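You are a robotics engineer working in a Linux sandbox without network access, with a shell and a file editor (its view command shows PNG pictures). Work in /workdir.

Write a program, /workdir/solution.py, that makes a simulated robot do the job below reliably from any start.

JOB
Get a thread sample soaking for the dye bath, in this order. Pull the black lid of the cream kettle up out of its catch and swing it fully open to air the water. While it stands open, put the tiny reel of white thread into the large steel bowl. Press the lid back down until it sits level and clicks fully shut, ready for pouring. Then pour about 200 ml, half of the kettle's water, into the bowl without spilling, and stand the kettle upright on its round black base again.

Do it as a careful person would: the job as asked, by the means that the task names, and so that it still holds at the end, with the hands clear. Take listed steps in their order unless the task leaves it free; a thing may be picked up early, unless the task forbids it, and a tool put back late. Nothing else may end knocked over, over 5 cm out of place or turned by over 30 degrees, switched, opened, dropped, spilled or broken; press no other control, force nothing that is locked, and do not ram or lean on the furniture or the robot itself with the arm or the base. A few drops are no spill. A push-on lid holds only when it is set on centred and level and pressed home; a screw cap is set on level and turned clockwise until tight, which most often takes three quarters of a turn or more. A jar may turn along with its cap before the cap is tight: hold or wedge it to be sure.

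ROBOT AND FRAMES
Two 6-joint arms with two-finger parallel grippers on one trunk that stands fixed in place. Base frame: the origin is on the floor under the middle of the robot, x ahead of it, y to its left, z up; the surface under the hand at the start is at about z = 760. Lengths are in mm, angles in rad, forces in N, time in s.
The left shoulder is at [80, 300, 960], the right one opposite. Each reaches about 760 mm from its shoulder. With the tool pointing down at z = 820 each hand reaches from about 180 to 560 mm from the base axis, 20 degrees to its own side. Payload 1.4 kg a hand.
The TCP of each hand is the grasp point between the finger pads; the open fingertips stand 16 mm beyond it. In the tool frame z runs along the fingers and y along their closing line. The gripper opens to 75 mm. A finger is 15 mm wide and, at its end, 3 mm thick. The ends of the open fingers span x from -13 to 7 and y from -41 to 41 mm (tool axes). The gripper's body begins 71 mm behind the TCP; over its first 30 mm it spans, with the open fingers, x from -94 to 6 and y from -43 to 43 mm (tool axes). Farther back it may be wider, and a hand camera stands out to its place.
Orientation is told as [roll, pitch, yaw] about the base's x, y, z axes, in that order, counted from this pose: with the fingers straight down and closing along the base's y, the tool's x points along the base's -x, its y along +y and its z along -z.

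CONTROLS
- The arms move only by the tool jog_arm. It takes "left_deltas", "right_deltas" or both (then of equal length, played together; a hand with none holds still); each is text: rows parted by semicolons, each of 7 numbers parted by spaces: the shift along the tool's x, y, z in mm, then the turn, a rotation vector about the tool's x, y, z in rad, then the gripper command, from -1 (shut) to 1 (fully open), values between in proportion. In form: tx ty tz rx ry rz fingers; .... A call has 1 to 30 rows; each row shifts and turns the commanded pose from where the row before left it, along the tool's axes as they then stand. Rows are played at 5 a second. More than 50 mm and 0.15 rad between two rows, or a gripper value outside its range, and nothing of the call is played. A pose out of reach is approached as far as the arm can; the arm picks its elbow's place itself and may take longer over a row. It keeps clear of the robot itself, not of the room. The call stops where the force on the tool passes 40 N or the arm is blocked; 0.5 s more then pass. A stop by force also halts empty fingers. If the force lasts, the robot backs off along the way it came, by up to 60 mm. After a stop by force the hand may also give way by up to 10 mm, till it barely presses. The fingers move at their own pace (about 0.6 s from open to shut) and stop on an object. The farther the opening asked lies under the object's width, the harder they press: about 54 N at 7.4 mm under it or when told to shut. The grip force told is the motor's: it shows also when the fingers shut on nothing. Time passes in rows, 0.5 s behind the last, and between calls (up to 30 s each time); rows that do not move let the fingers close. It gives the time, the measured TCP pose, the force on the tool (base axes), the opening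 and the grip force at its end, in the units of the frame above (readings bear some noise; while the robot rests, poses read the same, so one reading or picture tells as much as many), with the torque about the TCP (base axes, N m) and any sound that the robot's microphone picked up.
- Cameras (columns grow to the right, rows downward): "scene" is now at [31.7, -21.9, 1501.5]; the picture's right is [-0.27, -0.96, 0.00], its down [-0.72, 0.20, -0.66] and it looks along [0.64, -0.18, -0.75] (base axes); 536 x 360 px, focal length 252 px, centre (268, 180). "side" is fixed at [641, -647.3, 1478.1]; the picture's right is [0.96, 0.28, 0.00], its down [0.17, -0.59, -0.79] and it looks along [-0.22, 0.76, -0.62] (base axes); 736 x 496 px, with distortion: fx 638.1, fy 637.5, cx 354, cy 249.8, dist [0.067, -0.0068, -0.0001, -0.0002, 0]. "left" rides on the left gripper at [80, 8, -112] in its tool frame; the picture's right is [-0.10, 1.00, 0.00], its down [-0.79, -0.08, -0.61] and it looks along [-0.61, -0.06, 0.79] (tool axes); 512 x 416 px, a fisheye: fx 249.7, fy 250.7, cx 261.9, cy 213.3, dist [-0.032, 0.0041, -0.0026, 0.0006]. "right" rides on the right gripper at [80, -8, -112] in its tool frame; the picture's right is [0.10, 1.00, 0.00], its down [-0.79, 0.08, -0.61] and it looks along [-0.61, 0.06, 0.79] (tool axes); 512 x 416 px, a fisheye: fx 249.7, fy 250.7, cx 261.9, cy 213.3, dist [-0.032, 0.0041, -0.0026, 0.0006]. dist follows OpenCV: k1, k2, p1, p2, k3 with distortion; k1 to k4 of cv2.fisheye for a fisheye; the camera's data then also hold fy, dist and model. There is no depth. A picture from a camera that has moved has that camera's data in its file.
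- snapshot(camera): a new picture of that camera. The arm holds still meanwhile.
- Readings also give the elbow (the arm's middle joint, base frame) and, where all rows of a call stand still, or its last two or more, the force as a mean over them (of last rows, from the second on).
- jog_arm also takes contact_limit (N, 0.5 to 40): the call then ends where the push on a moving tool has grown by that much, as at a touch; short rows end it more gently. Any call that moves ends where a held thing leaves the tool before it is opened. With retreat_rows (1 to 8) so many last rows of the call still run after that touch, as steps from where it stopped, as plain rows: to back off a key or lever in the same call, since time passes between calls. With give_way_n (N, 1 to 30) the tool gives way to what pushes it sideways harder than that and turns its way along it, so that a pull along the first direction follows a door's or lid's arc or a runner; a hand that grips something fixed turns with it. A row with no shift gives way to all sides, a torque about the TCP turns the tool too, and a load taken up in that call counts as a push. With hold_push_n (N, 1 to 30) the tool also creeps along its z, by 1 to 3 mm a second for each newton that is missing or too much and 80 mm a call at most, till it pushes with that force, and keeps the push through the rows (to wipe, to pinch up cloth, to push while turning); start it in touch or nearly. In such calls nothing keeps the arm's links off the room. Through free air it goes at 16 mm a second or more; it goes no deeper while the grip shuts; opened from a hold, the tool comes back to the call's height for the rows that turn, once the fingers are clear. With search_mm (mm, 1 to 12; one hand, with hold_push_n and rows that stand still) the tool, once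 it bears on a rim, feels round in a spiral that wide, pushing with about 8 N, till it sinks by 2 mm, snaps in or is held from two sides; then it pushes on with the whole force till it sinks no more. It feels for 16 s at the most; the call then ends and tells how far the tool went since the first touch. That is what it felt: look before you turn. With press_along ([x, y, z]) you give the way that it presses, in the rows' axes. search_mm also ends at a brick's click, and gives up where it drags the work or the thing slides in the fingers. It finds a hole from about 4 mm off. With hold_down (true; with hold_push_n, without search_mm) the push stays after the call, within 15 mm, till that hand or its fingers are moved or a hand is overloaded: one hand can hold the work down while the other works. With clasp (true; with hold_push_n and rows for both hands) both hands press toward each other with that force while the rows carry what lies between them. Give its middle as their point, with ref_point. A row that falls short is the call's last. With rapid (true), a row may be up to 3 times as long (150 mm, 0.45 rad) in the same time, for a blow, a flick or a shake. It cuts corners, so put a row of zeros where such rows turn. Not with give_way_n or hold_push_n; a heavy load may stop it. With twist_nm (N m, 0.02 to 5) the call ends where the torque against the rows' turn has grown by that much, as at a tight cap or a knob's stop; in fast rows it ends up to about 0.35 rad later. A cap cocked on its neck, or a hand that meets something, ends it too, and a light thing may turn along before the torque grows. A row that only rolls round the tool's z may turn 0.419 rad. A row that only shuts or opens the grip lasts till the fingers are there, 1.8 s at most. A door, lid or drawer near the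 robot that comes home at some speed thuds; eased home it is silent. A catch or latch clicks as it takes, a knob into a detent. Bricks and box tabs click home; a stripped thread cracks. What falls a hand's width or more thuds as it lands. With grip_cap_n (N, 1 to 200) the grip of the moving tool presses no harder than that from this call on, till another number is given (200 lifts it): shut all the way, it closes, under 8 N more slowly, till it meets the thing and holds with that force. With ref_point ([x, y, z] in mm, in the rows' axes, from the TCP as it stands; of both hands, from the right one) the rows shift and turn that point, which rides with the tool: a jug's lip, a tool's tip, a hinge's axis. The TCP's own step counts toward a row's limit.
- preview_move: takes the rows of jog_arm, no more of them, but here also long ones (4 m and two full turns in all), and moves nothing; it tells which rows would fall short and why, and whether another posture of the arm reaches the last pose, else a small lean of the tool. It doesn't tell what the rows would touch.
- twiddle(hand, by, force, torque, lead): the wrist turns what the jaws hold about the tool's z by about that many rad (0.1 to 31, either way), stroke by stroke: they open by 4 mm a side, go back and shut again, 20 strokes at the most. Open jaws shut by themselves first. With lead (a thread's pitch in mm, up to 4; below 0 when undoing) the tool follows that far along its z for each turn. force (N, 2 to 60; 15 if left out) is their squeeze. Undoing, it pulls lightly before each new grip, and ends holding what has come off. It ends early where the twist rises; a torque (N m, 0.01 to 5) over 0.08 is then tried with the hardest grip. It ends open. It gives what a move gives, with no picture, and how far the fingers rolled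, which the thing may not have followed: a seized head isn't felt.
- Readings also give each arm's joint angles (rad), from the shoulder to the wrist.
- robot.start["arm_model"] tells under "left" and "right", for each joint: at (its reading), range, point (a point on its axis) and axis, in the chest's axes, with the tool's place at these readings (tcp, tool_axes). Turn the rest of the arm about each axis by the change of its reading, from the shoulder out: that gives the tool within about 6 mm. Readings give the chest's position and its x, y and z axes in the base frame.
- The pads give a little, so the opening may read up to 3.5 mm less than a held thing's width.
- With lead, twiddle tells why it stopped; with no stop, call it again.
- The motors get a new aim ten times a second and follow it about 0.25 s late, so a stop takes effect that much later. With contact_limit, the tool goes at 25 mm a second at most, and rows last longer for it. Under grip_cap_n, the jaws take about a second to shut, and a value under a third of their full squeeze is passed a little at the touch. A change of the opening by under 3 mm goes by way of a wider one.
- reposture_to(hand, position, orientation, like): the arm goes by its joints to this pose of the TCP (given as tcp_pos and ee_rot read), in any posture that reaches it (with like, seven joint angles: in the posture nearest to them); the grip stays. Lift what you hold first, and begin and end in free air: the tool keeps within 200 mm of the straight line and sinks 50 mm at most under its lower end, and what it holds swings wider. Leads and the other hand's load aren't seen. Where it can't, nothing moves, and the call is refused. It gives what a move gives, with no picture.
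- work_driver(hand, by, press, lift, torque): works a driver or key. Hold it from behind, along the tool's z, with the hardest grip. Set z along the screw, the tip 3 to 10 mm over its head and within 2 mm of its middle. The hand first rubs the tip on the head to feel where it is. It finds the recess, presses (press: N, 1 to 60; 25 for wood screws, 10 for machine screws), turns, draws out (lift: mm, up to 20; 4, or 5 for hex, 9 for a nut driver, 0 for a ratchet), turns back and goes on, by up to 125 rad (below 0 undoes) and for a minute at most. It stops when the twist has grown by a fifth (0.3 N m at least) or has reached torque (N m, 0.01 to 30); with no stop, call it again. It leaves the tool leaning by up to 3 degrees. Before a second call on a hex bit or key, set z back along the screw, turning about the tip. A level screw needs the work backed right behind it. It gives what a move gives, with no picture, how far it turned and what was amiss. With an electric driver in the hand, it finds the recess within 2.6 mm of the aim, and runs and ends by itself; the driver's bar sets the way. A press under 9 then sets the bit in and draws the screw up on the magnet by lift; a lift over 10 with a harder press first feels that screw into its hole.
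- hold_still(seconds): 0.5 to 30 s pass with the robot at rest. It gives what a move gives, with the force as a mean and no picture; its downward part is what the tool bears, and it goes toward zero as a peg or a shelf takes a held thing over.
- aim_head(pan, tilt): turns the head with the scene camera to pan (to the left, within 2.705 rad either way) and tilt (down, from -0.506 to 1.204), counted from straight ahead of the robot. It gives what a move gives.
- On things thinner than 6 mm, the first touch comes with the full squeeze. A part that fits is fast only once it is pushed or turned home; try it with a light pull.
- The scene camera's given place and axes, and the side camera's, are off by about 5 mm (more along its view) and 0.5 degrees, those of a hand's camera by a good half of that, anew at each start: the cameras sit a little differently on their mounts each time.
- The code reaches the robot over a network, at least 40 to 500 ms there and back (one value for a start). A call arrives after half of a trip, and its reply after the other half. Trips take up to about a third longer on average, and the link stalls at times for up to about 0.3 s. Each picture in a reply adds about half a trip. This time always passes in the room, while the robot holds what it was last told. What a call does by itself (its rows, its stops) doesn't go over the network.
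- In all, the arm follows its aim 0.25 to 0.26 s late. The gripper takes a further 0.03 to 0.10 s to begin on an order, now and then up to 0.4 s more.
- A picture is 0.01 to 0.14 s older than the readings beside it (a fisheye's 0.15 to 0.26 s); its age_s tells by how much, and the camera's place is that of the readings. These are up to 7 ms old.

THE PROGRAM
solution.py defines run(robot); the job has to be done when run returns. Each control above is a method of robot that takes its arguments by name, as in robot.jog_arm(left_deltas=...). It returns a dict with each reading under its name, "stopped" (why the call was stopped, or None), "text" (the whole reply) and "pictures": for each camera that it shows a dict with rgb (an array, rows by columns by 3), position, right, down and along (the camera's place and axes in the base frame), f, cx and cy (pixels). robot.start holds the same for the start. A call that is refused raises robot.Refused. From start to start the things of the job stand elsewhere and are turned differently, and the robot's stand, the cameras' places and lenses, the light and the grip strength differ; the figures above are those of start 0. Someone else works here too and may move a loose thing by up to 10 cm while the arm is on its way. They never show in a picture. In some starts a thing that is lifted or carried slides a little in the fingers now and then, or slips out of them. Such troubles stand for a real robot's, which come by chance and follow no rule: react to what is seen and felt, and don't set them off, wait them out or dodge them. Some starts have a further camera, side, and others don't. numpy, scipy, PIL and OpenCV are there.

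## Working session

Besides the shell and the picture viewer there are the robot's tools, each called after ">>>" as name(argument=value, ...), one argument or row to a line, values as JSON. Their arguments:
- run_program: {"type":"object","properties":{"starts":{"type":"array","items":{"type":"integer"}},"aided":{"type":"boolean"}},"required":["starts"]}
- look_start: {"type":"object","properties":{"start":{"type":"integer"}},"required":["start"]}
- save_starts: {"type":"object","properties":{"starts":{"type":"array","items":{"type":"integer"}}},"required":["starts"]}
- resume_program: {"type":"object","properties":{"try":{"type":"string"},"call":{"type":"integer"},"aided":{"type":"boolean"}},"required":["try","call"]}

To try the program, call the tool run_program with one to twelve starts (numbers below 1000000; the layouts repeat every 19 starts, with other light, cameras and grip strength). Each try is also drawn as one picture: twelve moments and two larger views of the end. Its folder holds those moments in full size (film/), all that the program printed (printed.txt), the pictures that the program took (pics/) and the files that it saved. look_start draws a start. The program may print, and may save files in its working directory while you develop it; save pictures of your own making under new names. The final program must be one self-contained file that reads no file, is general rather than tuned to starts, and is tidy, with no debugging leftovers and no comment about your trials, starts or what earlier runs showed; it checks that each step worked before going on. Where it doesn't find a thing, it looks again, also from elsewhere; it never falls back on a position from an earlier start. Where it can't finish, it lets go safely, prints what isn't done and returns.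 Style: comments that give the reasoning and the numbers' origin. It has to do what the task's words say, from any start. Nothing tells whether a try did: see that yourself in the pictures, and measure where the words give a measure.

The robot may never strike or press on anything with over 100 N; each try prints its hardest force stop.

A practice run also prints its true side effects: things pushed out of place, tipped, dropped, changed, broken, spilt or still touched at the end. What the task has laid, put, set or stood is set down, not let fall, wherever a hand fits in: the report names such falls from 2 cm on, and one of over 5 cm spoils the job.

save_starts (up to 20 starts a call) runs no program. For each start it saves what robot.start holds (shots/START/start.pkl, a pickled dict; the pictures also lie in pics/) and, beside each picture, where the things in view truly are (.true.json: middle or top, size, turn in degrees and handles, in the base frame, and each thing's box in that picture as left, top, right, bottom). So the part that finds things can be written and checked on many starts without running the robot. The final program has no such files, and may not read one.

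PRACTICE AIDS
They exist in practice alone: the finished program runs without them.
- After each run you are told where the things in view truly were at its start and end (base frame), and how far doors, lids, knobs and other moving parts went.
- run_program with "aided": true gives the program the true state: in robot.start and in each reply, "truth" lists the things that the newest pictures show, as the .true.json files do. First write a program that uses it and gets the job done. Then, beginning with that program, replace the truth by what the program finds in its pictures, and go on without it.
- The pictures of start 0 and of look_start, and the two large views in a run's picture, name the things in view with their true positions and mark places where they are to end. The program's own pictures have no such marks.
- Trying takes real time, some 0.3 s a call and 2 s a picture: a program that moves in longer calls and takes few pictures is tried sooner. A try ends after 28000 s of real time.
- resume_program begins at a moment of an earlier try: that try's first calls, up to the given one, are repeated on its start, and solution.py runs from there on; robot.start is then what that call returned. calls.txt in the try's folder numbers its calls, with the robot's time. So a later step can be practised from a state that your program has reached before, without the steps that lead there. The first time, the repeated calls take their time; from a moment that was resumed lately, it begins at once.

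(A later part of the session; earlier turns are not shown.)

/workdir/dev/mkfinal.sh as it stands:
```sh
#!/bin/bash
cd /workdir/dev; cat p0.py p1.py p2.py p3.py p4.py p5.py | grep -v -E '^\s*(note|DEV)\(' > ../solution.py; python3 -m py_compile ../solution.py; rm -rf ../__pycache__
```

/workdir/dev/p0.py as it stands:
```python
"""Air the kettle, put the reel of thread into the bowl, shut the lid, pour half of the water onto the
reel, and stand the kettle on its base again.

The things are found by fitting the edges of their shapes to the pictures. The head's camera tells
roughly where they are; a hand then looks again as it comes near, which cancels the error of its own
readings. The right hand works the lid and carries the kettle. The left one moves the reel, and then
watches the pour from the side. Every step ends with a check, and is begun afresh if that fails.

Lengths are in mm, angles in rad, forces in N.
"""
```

>>> run_program(
  starts=[816180,570663,808703,376049,450413,30022,30057,30077,30097,30104,543107,646768],
  aided=true,
)

```text
start 816180: the program ran to its end; ended at 57 s after 31 calls; force stops 0; side effects: none; picture: runs/071_start816180/film.png
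truly, at the start (base frame, mm): kettle lid middle [611.0, -143.0, 975.0], turned to -0.0 degrees (shut 0.0, open 82.0); thread spool middle [399.0, 265.0, 781.0], turned -158.0 degrees; dye bowl middle [640.0, 106.0, 822.0], turned 4.0 degrees; kettle middle [610.0, -171.0, 874.0], turned -90.0 degrees; kettle switch middle [513.0, -195.0, 798.0], turned to 0.0 degrees (shut 0.0, open 14.0); kettle plug middle [590.0, -380.0, 781.0], turned -90.0 degrees; kettle base cord middle [619.0, -268.0, 769.0]; kettle base middle [610.0, -140.0, 771.0], turned -90.0 degrees; ball winder core middle [790.0, -180.0, 807.0], turned -90.0 degrees
truly, at the end (base frame, mm): kettle lid middle [610.0, -194.0, 1032.0], turned to 82.0 degrees (shut 0.0, open 82.0); thread spool middle [399.0, 265.0, 781.0], turned -158.0 degrees; dye bowl middle [640.0, 106.0, 822.0], turned 4.0 degrees; kettle middle [610.0, -172.0, 874.0], turned -91.0 degrees; kettle plug middle [590.0, -380.0, 781.0], turned -90.0 degrees; kettle switch middle [513.0, -195.0, 798.0], turned to 0.0 degrees (shut 0.0, open 14.0); kettle base cord middle [619.0, -268.0, 769.0]
truly, parts that move: kettle lid turns from 0 (shut) to 82 (open) degrees: -0 at the start, -0 to 82 on the way, 82 at the end; kettle switch turns from 0 (shut) to 14 (open) degrees: 0 at the start, 0 to 0 on the way, 0 at the end
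#9 t=20 lid 1.00 0.71
#22 t=38 trailing 1.00 0.84 0.51
#24 t=44 before release 81.30 [610.0, -172.0, 874.0] 0
#29 t=50 lid 82.00 0.65

start 570663: the program ran to its end; ended at 60 s after 28 calls; force stops 0; side effects: none; picture: runs/071_start570663/film.png
truly, at the start (base frame, mm): kettle lid middle [511.0, -143.0, 975.0], turned to -0.0 degrees (shut 0.0, open 82.0); thread spool middle [352.0, 285.0, 781.0], turned -145.0 degrees; dye bowl middle [520.0, 107.0, 822.0], turned -84.0 degrees; kettle middle [510.0, -171.0, 874.0], turned -90.0 degrees; kettle switch middle [413.0, -195.0, 798.0], turned to 0.0 degrees (shut 0.0, open 14.0); kettle plug middle [490.0, -380.0, 781.0], turned -90.0 degrees; kettle base cord middle [519.0, -268.0, 769.0]; kettle base middle [510.0, -140.0, 771.0], turned -90.0 degrees; ball winder core middle [690.0, -180.0, 807.0], turned -90.0 degrees; ball winder core middle [750.0, -260.0, 807.0], turned -90.0 degrees; taut yarn hank middle [626.0, 600.0, 813.0], turned -90.0 degrees; ball winder crank middle [610.0, -620.0, 823.0], turned to 0.0 degrees (shut 0.0, open 360.0); empty spool middle [750.0, -40.0, 811.0], turned -90.0 degrees; ball winder chuck middle [760.0, -548.0, 811.0], turned to 0.0 degrees (shut 0.0, open 360.0)
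truly, at the end (base frame, mm): kettle lid middle [511.0, -194.0, 1032.0], turned to 81.9 degrees (shut 0.0, open 82.0); thread spool middle [352.0, 285.0, 781.0], turned -145.0 degrees; dye bowl middle [520.0, 107.0, 822.0], turned -84.0 degrees; kettle middle [510.0, -172.0, 874.0], turned -89.0 degrees; kettle plug middle [490.0, -380.0, 781.0], turned -90.0 degrees; kettle switch middle [414.0, -197.0, 798.0], turned to 0.0 degrees (shut 0.0, open 14.0); kettle base cord middle [519.0, -268.0, 769.0]; ball winder crank middle [610.0, -620.0, 823.0], turned to 0.0 degrees (shut 0.0, open 360.0); taut yarn hank middle [626.0, 600.0, 813.0], turned -90.0 degrees; kettle base middle [510.0, -140.0, 771.0], turned -90.0 degrees
truly, parts that move: kettle lid turns from 0 (shut) to 82 (open) degrees: -0 at the start, -0 to 82 on the way, 81.9 at the end; kettle switch turns from 0 (shut) to 14 (open) degrees: 0 at the start, 0 to 0 on the way, 0 at the end; ball winder crank turns from 0 (shut) to 360 (open) degrees: 0 at the start, 0 to 0 on the way, 0 at the end; ball winder chuck turns from 0 (shut) to 360 (open) degrees: 0 at the start, 0 to 0 on the way, 0 at the end
#8 t=21 lid 1.00 0.80
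#20 t=42 trailing 0.00 0.85 0.60
#22 t=49 before release 82.00 [510.0, -172.0, 874.0] 0
#27 t=56 lid 81.00 0.67

start 808703: the program ran to its end; ended at 54 s after 28 calls; force stops 0; side effects: none; picture: runs/071_start808703/film.png
truly, at the start (base frame, mm): kettle lid middle [561.0, -193.0, 975.0], turned to -0.0 degrees (shut 0.0, open 82.0); thread spool middle [413.0, 156.0, 781.0], turned 133.0 degrees; dye bowl middle [603.0, 82.0, 822.0], turned 83.0 degrees; kettle middle [560.0, -221.0, 874.0], turned -90.0 degrees; kettle base top [560.0, -190.0, 777.0], turned 0.0 degrees; kettle switch middle [463.0, -245.0, 798.0], turned to 0.0 degrees (shut 0.0, open 14.0); kettle base cord middle [569.0, -318.0, 769.0]; kettle plug middle [540.0, -430.0, 781.0], turned -90.0 degrees; kettle base middle [560.0, -190.0, 771.0], turned -90.0 degrees; ball winder core middle [740.0, -230.0, 807.0], turned -90.0 degrees; taut yarn hank middle [676.0, 550.0, 813.0], turned -90.0 degrees; ball winder core middle [800.0, -310.0, 807.0], turned -90.0 degrees
truly, at the end (base frame, mm): kettle lid middle [571.0, -242.0, 1032.0], turned to 82.0 degrees (shut 0.0, open 82.0); thread spool middle [413.0, 156.0, 781.0], turned 133.0 degrees; dye bowl middle [603.0, 82.0, 822.0], turned 83.0 degrees; kettle middle [568.0, -220.0, 874.0], turned -86.0 degrees; kettle base top [561.0, -190.0, 777.0], turned 0.0 degrees; kettle plug middle [540.0, -430.0, 781.0], turned -90.0 degrees; kettle switch middle [474.0, -251.0, 798.0], turned to 0.0 degrees (shut 0.0, open 14.0); kettle base cord middle [569.0, -318.0, 769.0]; taut yarn hank middle [676.0, 550.0, 813.0], turned -90.0 degrees; kettle base middle [561.0, -190.0, 771.0], turned -90.0 degrees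; ball winder crank middle [660.0, -670.0, 823.0], turned to 0.0 degrees (shut 0.0, open 360.0)
truly, parts that move: kettle lid turns from 0 (shut) to 82 (open) degrees: -0 at the start, -0 to 82 on the way, 82 at the end; kettle switch turns from 0 (shut) to 14 (open) degrees: 0 at the start, 0 to 0 on the way, 0 at the end; ball winder crank turns from 0 (shut) to 360 (open) degrees: 0 at the start, 0 to 0 on the way, 0 at the end
#8 t=20 lid 1.00 0.64
#19 t=36 trailing 1.00 0.83 0.74
#21 t=42 before release 82.00 [569.0, -220.0, 874.0] 0
#26 t=48 lid 82.00 0.62

start 376049: the program ran to its end; ended at 56 s after 28 calls; force stops 0; side effects: none; picture: runs/071_start376049/film.png
truly, at the start (base frame, mm): kettle lid middle [611.0, -93.0, 975.0], turned to -0.0 degrees (shut 0.0, open 82.0); thread spool middle [449.0, 92.0, 781.0], turned 157.0 degrees; dye bowl middle [667.0, 194.0, 822.0], turned 6.0 degrees; kettle middle [610.0, -121.0, 874.0], turned -90.0 degrees; kettle switch middle [513.0, -145.0, 798.0], turned to 0.0 degrees (shut 0.0, open 14.0); kettle plug middle [590.0, -330.0, 781.0], turned -90.0 degrees; kettle base cord middle [619.0, -218.0, 769.0]; kettle base middle [610.0, -90.0, 771.0], turned -90.0 degrees; ball winder crank middle [710.0, -570.0, 823.0], turned to 0.0 degrees (shut 0.0, open 360.0); ball winder core middle [790.0, -130.0, 807.0], turned -90.0 degrees
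truly, at the end (base frame, mm): kettle lid middle [608.0, -139.0, 1032.0], turned to 81.8 degrees (shut 0.0, open 82.0); thread spool middle [449.0, 92.0, 781.0], turned 157.0 degrees; dye bowl middle [667.0, 194.0, 822.0], turned 6.0 degrees; kettle middle [609.0, -117.0, 874.0], turned -93.0 degrees; kettle plug middle [590.0, -330.0, 781.0], turned -90.0 degrees; kettle switch middle [511.0, -135.0, 798.0], turned to 0.0 degrees (shut 0.0, open 14.0); ball winder crank middle [710.0, -570.0, 823.0], turned to 0.0 degrees (shut 0.0, open 360.0); kettle base cord middle [619.0, -218.0, 769.0]
truly, parts that move: kettle lid turns from 0 (shut) to 82 (open) degrees: -0 at the start, -0 to 81.8 on the way, 81.8 at the end; kettle switch turns from 0 (shut) to 14 (open) degrees: 0 at the start, 0 to 0 on the way, 0 at the end; ball winder crank turns from 0 (shut) to 360 (open) degrees: 0 at the start, 0 to 0 on the way, 0 at the end
#8 t=20 lid 1.00 0.76
#20 t=38 trailing 4.00 0.89 0.47
#22 t=44 before release 81.50 [609.0, -117.0, 874.0] 0
#26 t=50 lid 82.00 0.62

start 450413: the program ran to its end; ended at 56 s after 29 calls; force stops 0; side effects: none; picture: runs/071_start450413/film.png
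truly, at the start (base frame, mm): kettle lid middle [611.0, -143.0, 975.0], turned to -0.0 degrees (shut 0.0, open 82.0); thread spool middle [412.0, 168.0, 781.0], turned -135.0 degrees; dye bowl middle [638.0, 132.0, 822.0], turned -10.0 degrees; kettle middle [610.0, -171.0, 874.0], turned -90.0 degrees; kettle switch middle [513.0, -195.0, 798.0], turned to 0.0 degrees (shut 0.0, open 14.0); kettle plug middle [590.0, -380.0, 781.0], turned -90.0 degrees; kettle base cord middle [619.0, -268.0, 769.0]; kettle base middle [610.0, -140.0, 771.0], turned -90.0 degrees; ball winder core middle [790.0, -180.0, 807.0], turned -90.0 degrees
truly, at the end (base frame, mm): kettle lid middle [614.0, -195.0, 1032.0], turned to 82.0 degrees (shut 0.0, open 82.0); thread spool middle [412.0, 168.0, 781.0], turned -135.0 degrees; dye bowl middle [638.0, 132.0, 822.0], turned -10.0 degrees; kettle middle [612.0, -173.0, 874.0], turned -88.0 degrees; kettle plug middle [590.0, -380.0, 781.0], turned -90.0 degrees; kettle switch middle [517.0, -201.0, 798.0], turned to 0.0 degrees (shut 0.0, open 14.0); kettle base cord middle [619.0, -268.0, 769.0]
truly, parts that move: kettle lid turns from 0 (shut) to 82 (open) degrees: -0 at the start, -0 to 82 on the way, 82 at the end; kettle switch turns from 0 (shut) to 14 (open) degrees: 0 at the start, 0 to 0 on the way, 0 at the end
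#8 t=19 lid 1.00 0.72
#20 t=37 trailing 0.00 0.84 0.67
#22 t=44 before release 81.90 [612.0, -173.0, 874.0] 0
#27 t=50 lid 82.00 0.66

start 30022: the program ran to its end; ended at 70 s after 30 calls; force stops 0; side effects: none; picture: runs/071_start30022/film.png
truly, at the start (base frame, mm): kettle lid middle [611.0, -143.0, 975.0], turned to -0.0 degrees (shut 0.0, open 82.0); thread spool middle [461.0, 237.0, 781.0], turned -60.0 degrees; dye bowl middle [645.0, 112.0, 822.0], turned -10.0 degrees; kettle middle [610.0, -171.0, 874.0], turned -90.0 degrees; kettle switch middle [513.0, -195.0, 798.0], turned to 0.0 degrees (shut 0.0, open 14.0); kettle plug middle [590.0, -380.0, 781.0], turned -90.0 degrees; kettle base cord middle [619.0, -268.0, 769.0]; kettle base middle [610.0, -140.0, 771.0], turned -90.0 degrees; ball winder core middle [790.0, -180.0, 807.0], turned -90.0 degrees
truly, at the end (base frame, mm): kettle lid middle [611.0, -193.0, 1032.0], turned to 81.9 degrees (shut 0.0, open 82.0); thread spool middle [461.0, 237.0, 781.0], turned -60.0 degrees; dye bowl middle [645.0, 112.0, 822.0], turned -10.0 degrees; kettle middle [610.0, -172.0, 874.0], turned -90.0 degrees; kettle plug middle [590.0, -380.0, 781.0], turned -90.0 degrees; kettle switch middle [514.0, -196.0, 798.0], turned to 0.0 degrees (shut 0.0, open 14.0); kettle base cord middle [619.0, -268.0, 769.0]
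truly, parts that move: kettle lid turns from 0 (shut) to 82 (open) degrees: -0 at the start, -0 to 82 on the way, 81.9 at the end; kettle switch turns from 0 (shut) to 14 (open) degrees: 0 at the start, 0 to 0 on the way, 0 at the end
#8 t=22 lid 0.00 0.74
#20 t=45 trailing 1.00 0.88 0.61
#22 t=53 before release 82.00 [610.0, -172.0, 874.0] 0
#28 t=62 lid 81.00 0.66

start 30057: the program ran to its end; ended at 57 s after 29 calls; force stops 0; side effects: none; picture: runs/071_start30057/film.png
truly, at the start (base frame, mm): kettle lid middle [611.0, -143.0, 975.0], turned to -0.0 degrees (shut 0.0, open 82.0); thread spool middle [412.0, 168.0, 781.0], turned -135.0 degrees; dye bowl middle [638.0, 132.0, 822.0], turned -10.0 degrees; kettle middle [610.0, -171.0, 874.0], turned -90.0 degrees; kettle switch middle [513.0, -195.0, 798.0], turned to 0.0 degrees (shut 0.0, open 14.0); kettle plug middle [590.0, -380.0, 781.0], turned -90.0 degrees; kettle base cord middle [619.0, -268.0, 769.0]; kettle base middle [610.0, -140.0, 771.0], turned -90.0 degrees; ball winder core middle [790.0, -180.0, 807.0], turned -90.0 degrees
truly, at the end (base frame, mm): kettle lid middle [613.0, -194.0, 1032.0], turned to 82.0 degrees (shut 0.0, open 82.0); thread spool middle [412.0, 168.0, 781.0], turned -135.0 degrees; dye bowl middle [638.0, 132.0, 822.0], turned -10.0 degrees; kettle middle [612.0, -172.0, 874.0], turned -89.0 degrees; kettle plug middle [590.0, -380.0, 781.0], turned -90.0 degrees; kettle switch middle [516.0, -199.0, 798.0], turned to 0.0 degrees (shut 0.0, open 14.0); kettle base cord middle [619.0, -268.0, 769.0]
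truly, parts that move: kettle lid turns from 0 (shut) to 82 (open) degrees: -0 at the start, -0 to 82 on the way, 82 at the end; kettle switch turns from 0 (shut) to 14 (open) degrees: 0 at the start, 0 to 0 on the way, 0 at the end
#8 t=20 lid 0.00 0.67
#20 t=38 trailing -1.00 0.87 0.48
#22 t=44 before release 82.00 [612.0, -172.0, 874.0] 0
#27 t=50 lid 82.00 0.66

start 30077: the program ran to its end; ended at 59 s after 34 calls; force stops 0; side effects: none; picture: runs/071_start30077/film.png
truly, at the start (base frame, mm): kettle lid middle [561.0, -143.0, 975.0], turned to -0.0 degrees (shut 0.0, open 82.0); thread spool middle [393.0, 220.0, 781.0], turned -48.0 degrees; dye bowl middle [580.0, 120.0, 822.0], turned -90.0 degrees; kettle middle [560.0, -171.0, 874.0], turned -90.0 degrees; kettle base top [560.0, -140.0, 777.0], turned 0.0 degrees; kettle switch middle [463.0, -195.0, 798.0], turned to 0.0 degrees (shut 0.0, open 14.0); kettle plug middle [540.0, -380.0, 781.0], turned -90.0 degrees; kettle base cord middle [569.0, -268.0, 769.0]; kettle base middle [560.0, -140.0, 771.0], turned -90.0 degrees; ball winder core middle [740.0, -180.0, 807.0], turned -90.0 degrees; ball winder core middle [800.0, -260.0, 807.0], turned -90.0 degrees; ball winder crank middle [660.0, -620.0, 823.0], turned to 0.0 degrees (shut 0.0, open 360.0); taut yarn hank middle [676.0, 600.0, 813.0], turned -90.0 degrees
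truly, at the end (base frame, mm): kettle lid middle [561.0, -194.0, 1032.0], turned to 81.9 degrees (shut 0.0, open 82.0); thread spool middle [393.0, 220.0, 781.0], turned -48.0 degrees; dye bowl middle [580.0, 120.0, 822.0], turned -90.0 degrees; kettle middle [560.0, -173.0, 874.0], turned -90.0 degrees; kettle base top [560.0, -140.0, 777.0], turned 0.0 degrees; kettle plug middle [540.0, -380.0, 781.0], turned -90.0 degrees; kettle switch middle [464.0, -197.0, 798.0], turned to 0.0 degrees (shut 0.0, open 14.0); kettle base cord middle [569.0, -268.0, 769.0]; ball winder crank middle [660.0, -620.0, 823.0], turned to 0.0 degrees (shut 0.0, open 360.0); taut yarn hank middle [676.0, 600.0, 813.0], turned -90.0 degrees
truly, parts that move: kettle lid turns from 0 (shut) to 82 (open) degrees: -0 at the start, -0 to 82 on the way, 81.9 at the end; kettle switch turns from 0 (shut) to 14 (open) degrees: 0 at the start, 0 to 0 on the way, 0 at the end; ball winder crank turns from 0 (shut) to 360 (open) degrees: 0 at the start, 0 to 0 on the way, 0 at the end
#8 t=20 lid 1.00 0.73
#24 t=40 trailing 3.00 0.86 0.55
#26 t=46 before release 82.00 [560.0, -173.0, 874.0] 0
#32 t=53 lid 82.00 0.62

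start 30097: the program ran to its end; ended at 72 s after 33 calls; force stops 0; side effects: none; picture: runs/071_start30097/film.png
truly, at the start (base frame, mm): kettle lid middle [611.0, -93.0, 975.0], turned to -0.0 degrees (shut 0.0, open 82.0); thread spool middle [449.0, 92.0, 781.0], turned 157.0 degrees; dye bowl middle [667.0, 194.0, 822.0], turned 6.0 degrees; kettle middle [610.0, -121.0, 874.0], turned -90.0 degrees; kettle switch middle [513.0, -145.0, 798.0], turned to 0.0 degrees (shut 0.0, open 14.0); kettle plug middle [590.0, -330.0, 781.0], turned -90.0 degrees; kettle base cord middle [619.0, -218.0, 769.0]; kettle base middle [610.0, -90.0, 771.0], turned -90.0 degrees; ball winder crank middle [710.0, -570.0, 823.0], turned to 0.0 degrees (shut 0.0, open 360.0); ball winder core middle [790.0, -130.0, 807.0], turned -90.0 degrees
truly, at the end (base frame, mm): kettle lid middle [609.0, -141.0, 1032.0], turned to 81.8 degrees (shut 0.0, open 82.0); thread spool middle [449.0, 92.0, 781.0], turned 157.0 degrees; dye bowl middle [667.0, 194.0, 822.0], turned 6.0 degrees; kettle middle [609.0, -120.0, 874.0], turned -92.0 degrees; kettle plug middle [590.0, -330.0, 781.0], turned -90.0 degrees; kettle switch middle [512.0, -141.0, 798.0], turned to 0.0 degrees (shut 0.0, open 14.0); ball winder crank middle [710.0, -570.0, 823.0], turned to 0.0 degrees (shut 0.0, open 360.0); kettle base cord middle [619.0, -218.0, 769.0]
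truly, parts that move: kettle lid turns from 0 (shut) to 82 (open) degrees: -0 at the start, -0 to 81.9 on the way, 81.8 at the end; kettle switch turns from 0 (shut) to 14 (open) degrees: 0 at the start, 0 to 0 on the way, 0 at the end; ball winder crank turns from 0 (shut) to 360 (open) degrees: 0 at the start, 0 to 0 on the way, 0 at the end
#9 t=23 lid 0.00 0.82
#25 t=50 trailing 2.00 0.87 0.67
#27 t=57 before release 81.90 [609.0, -120.0, 874.0] 0
#31 t=64 lid 81.00 0.58

start 30104: the program ran to its end; ended at 59 s after 32 calls; force stops 0; side effects: none; picture: runs/071_start30104/film.png
truly, at the start (base frame, mm): kettle lid middle [611.0, -143.0, 975.0], turned to -0.0 degrees (shut 0.0, open 82.0); thread spool middle [418.0, 323.0, 781.0], turned -120.0 degrees; dye bowl middle [630.0, 120.0, 822.0], turned -90.0 degrees; kettle middle [610.0, -171.0, 874.0], turned -90.0 degrees; kettle switch middle [513.0, -195.0, 798.0], turned to 0.0 degrees (shut 0.0, open 14.0); kettle plug middle [590.0, -380.0, 781.0], turned -90.0 degrees; kettle base cord middle [619.0, -268.0, 769.0]; kettle base middle [610.0, -140.0, 771.0], turned -90.0 degrees; ball winder core middle [790.0, -180.0, 807.0], turned -90.0 degrees; taut yarn hank middle [726.0, 600.0, 813.0], turned -90.0 degrees
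truly, at the end (base frame, mm): kettle lid middle [608.0, -198.0, 1032.0], turned to 81.8 degrees (shut 0.0, open 82.0); thread spool middle [418.0, 323.0, 781.0], turned -120.0 degrees; dye bowl middle [630.0, 120.0, 822.0], turned -90.0 degrees; kettle middle [609.0, -176.0, 874.0], turned -94.0 degrees; kettle plug middle [590.0, -380.0, 781.0], turned -90.0 degrees; kettle switch middle [511.0, -193.0, 798.0], turned to 0.0 degrees (shut 0.0, open 14.0); kettle base cord middle [619.0, -268.0, 769.0]
truly, parts that move: kettle lid turns from 0 (shut) to 82 (open) degrees: -0 at the start, -0 to 82 on the way, 81.8 at the end; kettle switch turns from 0 (shut) to 14 (open) degrees: 0 at the start, 0 to 0 on the way, 0 at the end
#8 t=20 lid 1.00 0.76
#23 t=40 trailing 2.00 0.86 0.61
#25 t=47 before release 82.00 [609.0, -177.0, 874.0] 0
#30 t=53 lid 81.00 0.59

start 543107: the program ran to its end; ended at 58 s after 30 calls; force stops 0; side effects: none; picture: runs/071_start543107/film.png
truly, at the start (base frame, mm): kettle lid middle [561.0, -143.0, 975.0], turned to -0.0 degrees (shut 0.0, open 82.0); thread spool middle [405.0, 132.0, 781.0], turned 65.0 degrees; dye bowl middle [580.0, 120.0, 822.0], turned -90.0 degrees; kettle middle [560.0, -171.0, 874.0], turned -90.0 degrees; kettle base top [560.0, -140.0, 777.0], turned 0.0 degrees; kettle switch middle [463.0, -195.0, 798.0], turned to 0.0 degrees (shut 0.0, open 14.0); kettle plug middle [540.0, -380.0, 781.0], turned -90.0 degrees; kettle base cord middle [569.0, -268.0, 769.0]; kettle base middle [560.0, -140.0, 771.0], turned -90.0 degrees; ball winder core middle [740.0, -180.0, 807.0], turned -90.0 degrees; ball winder core middle [800.0, -260.0, 807.0], turned -90.0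 degrees; taut yarn hank middle [676.0, 600.0, 813.0], turned -90.0 degrees; ball winder crank middle [660.0, -620.0, 823.0], turned to 0.0 degrees (shut 0.0, open 360.0)
truly, at the end (base frame, mm): kettle lid middle [562.0, -193.0, 1032.0], turned to 81.8 degrees (shut 0.0, open 82.0); thread spool middle [405.0, 132.0, 781.0], turned 65.0 degrees; dye bowl middle [580.0, 120.0, 822.0], turned -90.0 degrees; kettle middle [561.0, -172.0, 874.0], turned -90.0 degrees; kettle plug middle [540.0, -380.0, 781.0], turned -90.0 degrees; kettle switch middle [465.0, -196.0, 798.0], turned to 0.0 degrees (shut 0.0, open 14.0); kettle base cord middle [569.0, -268.0, 769.0]; ball winder crank middle [660.0, -620.0, 823.0], turned to 0.0 degrees (shut 0.0, open 360.0); taut yarn hank middle [676.0, 600.0, 813.0], turned -90.0 degrees
truly, parts that move: kettle lid turns from 0 (shut) to 82 (open) degrees: -0 at the start, -0 to 81.9 on the way, 81.8 at the end; kettle switch turns from 0 (shut) to 14 (open) degrees: 0 at the start, 0 to 0 on the way, 0 at the end; ball winder crank turns from 0 (shut) to 360 (open) degrees: 0 at the start, 0 to 0 on the way, 0 at the end
#8 t=19 lid 1.00 0.73
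#21 t=39 trailing 1.00 0.89 0.59
#23 t=45 before release 81.90 [562.0, -172.0, 874.0] 0
#28 t=52 lid 81.00 0.69

start 646768: the program ran to its end; ended at 61 s after 30 calls; force stops 0; side effects: none; picture: runs/071_start646768/film.png
truly, at the start (base frame, mm): kettle lid middle [611.0, -143.0, 975.0], turned to -0.0 degrees (shut 0.0, open 82.0); thread spool middle [418.0, 323.0, 781.0], turned -120.0 degrees; dye bowl middle [630.0, 120.0, 822.0], turned -90.0 degrees; kettle middle [610.0, -171.0, 874.0], turned -90.0 degrees; kettle switch middle [513.0, -195.0, 798.0], turned to 0.0 degrees (shut 0.0, open 14.0); kettle plug middle [590.0, -380.0, 781.0], turned -90.0 degrees; kettle base cord middle [619.0, -268.0, 769.0]; kettle base middle [610.0, -140.0, 771.0], turned -90.0 degrees; ball winder core middle [790.0, -180.0, 807.0], turned -90.0 degrees
truly, at the end (base frame, mm): kettle lid middle [608.0, -196.0, 1032.0], turned to 81.8 degrees (shut 0.0, open 82.0); thread spool middle [418.0, 323.0, 781.0], turned -120.0 degrees; dye bowl middle [630.0, 120.0, 822.0], turned -90.0 degrees; kettle middle [609.0, -175.0, 874.0], turned -93.0 degrees; kettle plug middle [590.0, -380.0, 781.0], turned -90.0 degrees; kettle switch middle [511.0, -194.0, 798.0], turned to 0.0 degrees (shut 0.0, open 14.0); kettle base cord middle [619.0, -268.0, 769.0]
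truly, parts that move: kettle lid turns from 0 (shut) to 82 (open) degrees: -0 at the start, -0 to 81.8 on the way, 81.8 at the end; kettle switch turns from 0 (shut) to 14 (open) degrees: 0 at the start, 0 to 0 on the way, 0 at the end
#8 t=20 lid 1.00 0.76
#20 t=39 trailing 3.00 0.86 0.63
#22 t=46 before release 81.80 [609.0, -175.0, 874.0] 0
#28 t=54 lid 81.00 0.72
```

```bash
cd /workdir/dev; ./mkfinal.sh; cd ..; cp solution.py dev/final_v5.py; diff dev/final_v4.py solution.py; awk 'length>118' solution.py; grep -n -E "note\(|DEV|truth|open\(|pickle" solution.py; python3 -m pyflakes solution.py 2>&1 | head; for s in 747573 279875 836260 787288 608048 694535 466887 665641 176572 117265 510724 142215; do ls -d runs/*_start$s 2>/dev/null; done; md5sum solution.py
```

```text
862a863,869
>     def trailing(self, kettle):
>         """By how much the gripped lid lags behind the hand's goal: the wrist and the pads give by up to 6 degrees."""
>         view = self.right.look()
>         seen, one = fit(view, kettle_body, kettle, doubt(kettle, view.pivot, 11, deg(4), 5, 0.1), 9)
>         angle, other = locate_lid(view, seen)
>         return np.clip(self.lid - angle, deg(-2), deg(8)) if one > SURE and other > 0.35 else deg(2)
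> 
868a876,877
>         """The lid stays up only beyond 77 degrees. But swung on past its stop it tips the kettle, which
>         shakes it shut again as it rocks back. So the last of the swing is measured."""
871c880
<         if self.lid < LID_OPEN - deg(6):
---
>         if self.lid < LID_OPEN - deg(3):
873c882,883
<             self.swing_lid(kettle, LID_OPEN + deg(4))       # the wrist trails by some 3 degrees
---
>             self.swing_lid(kettle, LID_OPEN - deg(8))
>             self.swing_lid(kettle, LID_OPEN + self.trailing(kettle))
875c885
<         if self.lid < LID_OPEN - deg(6):
---
>         if self.lid < LID_OPEN - deg(3):
python3.13: No module named pyflakes
c0fbf2979f308981046a95a3627b568e  solution.py
```

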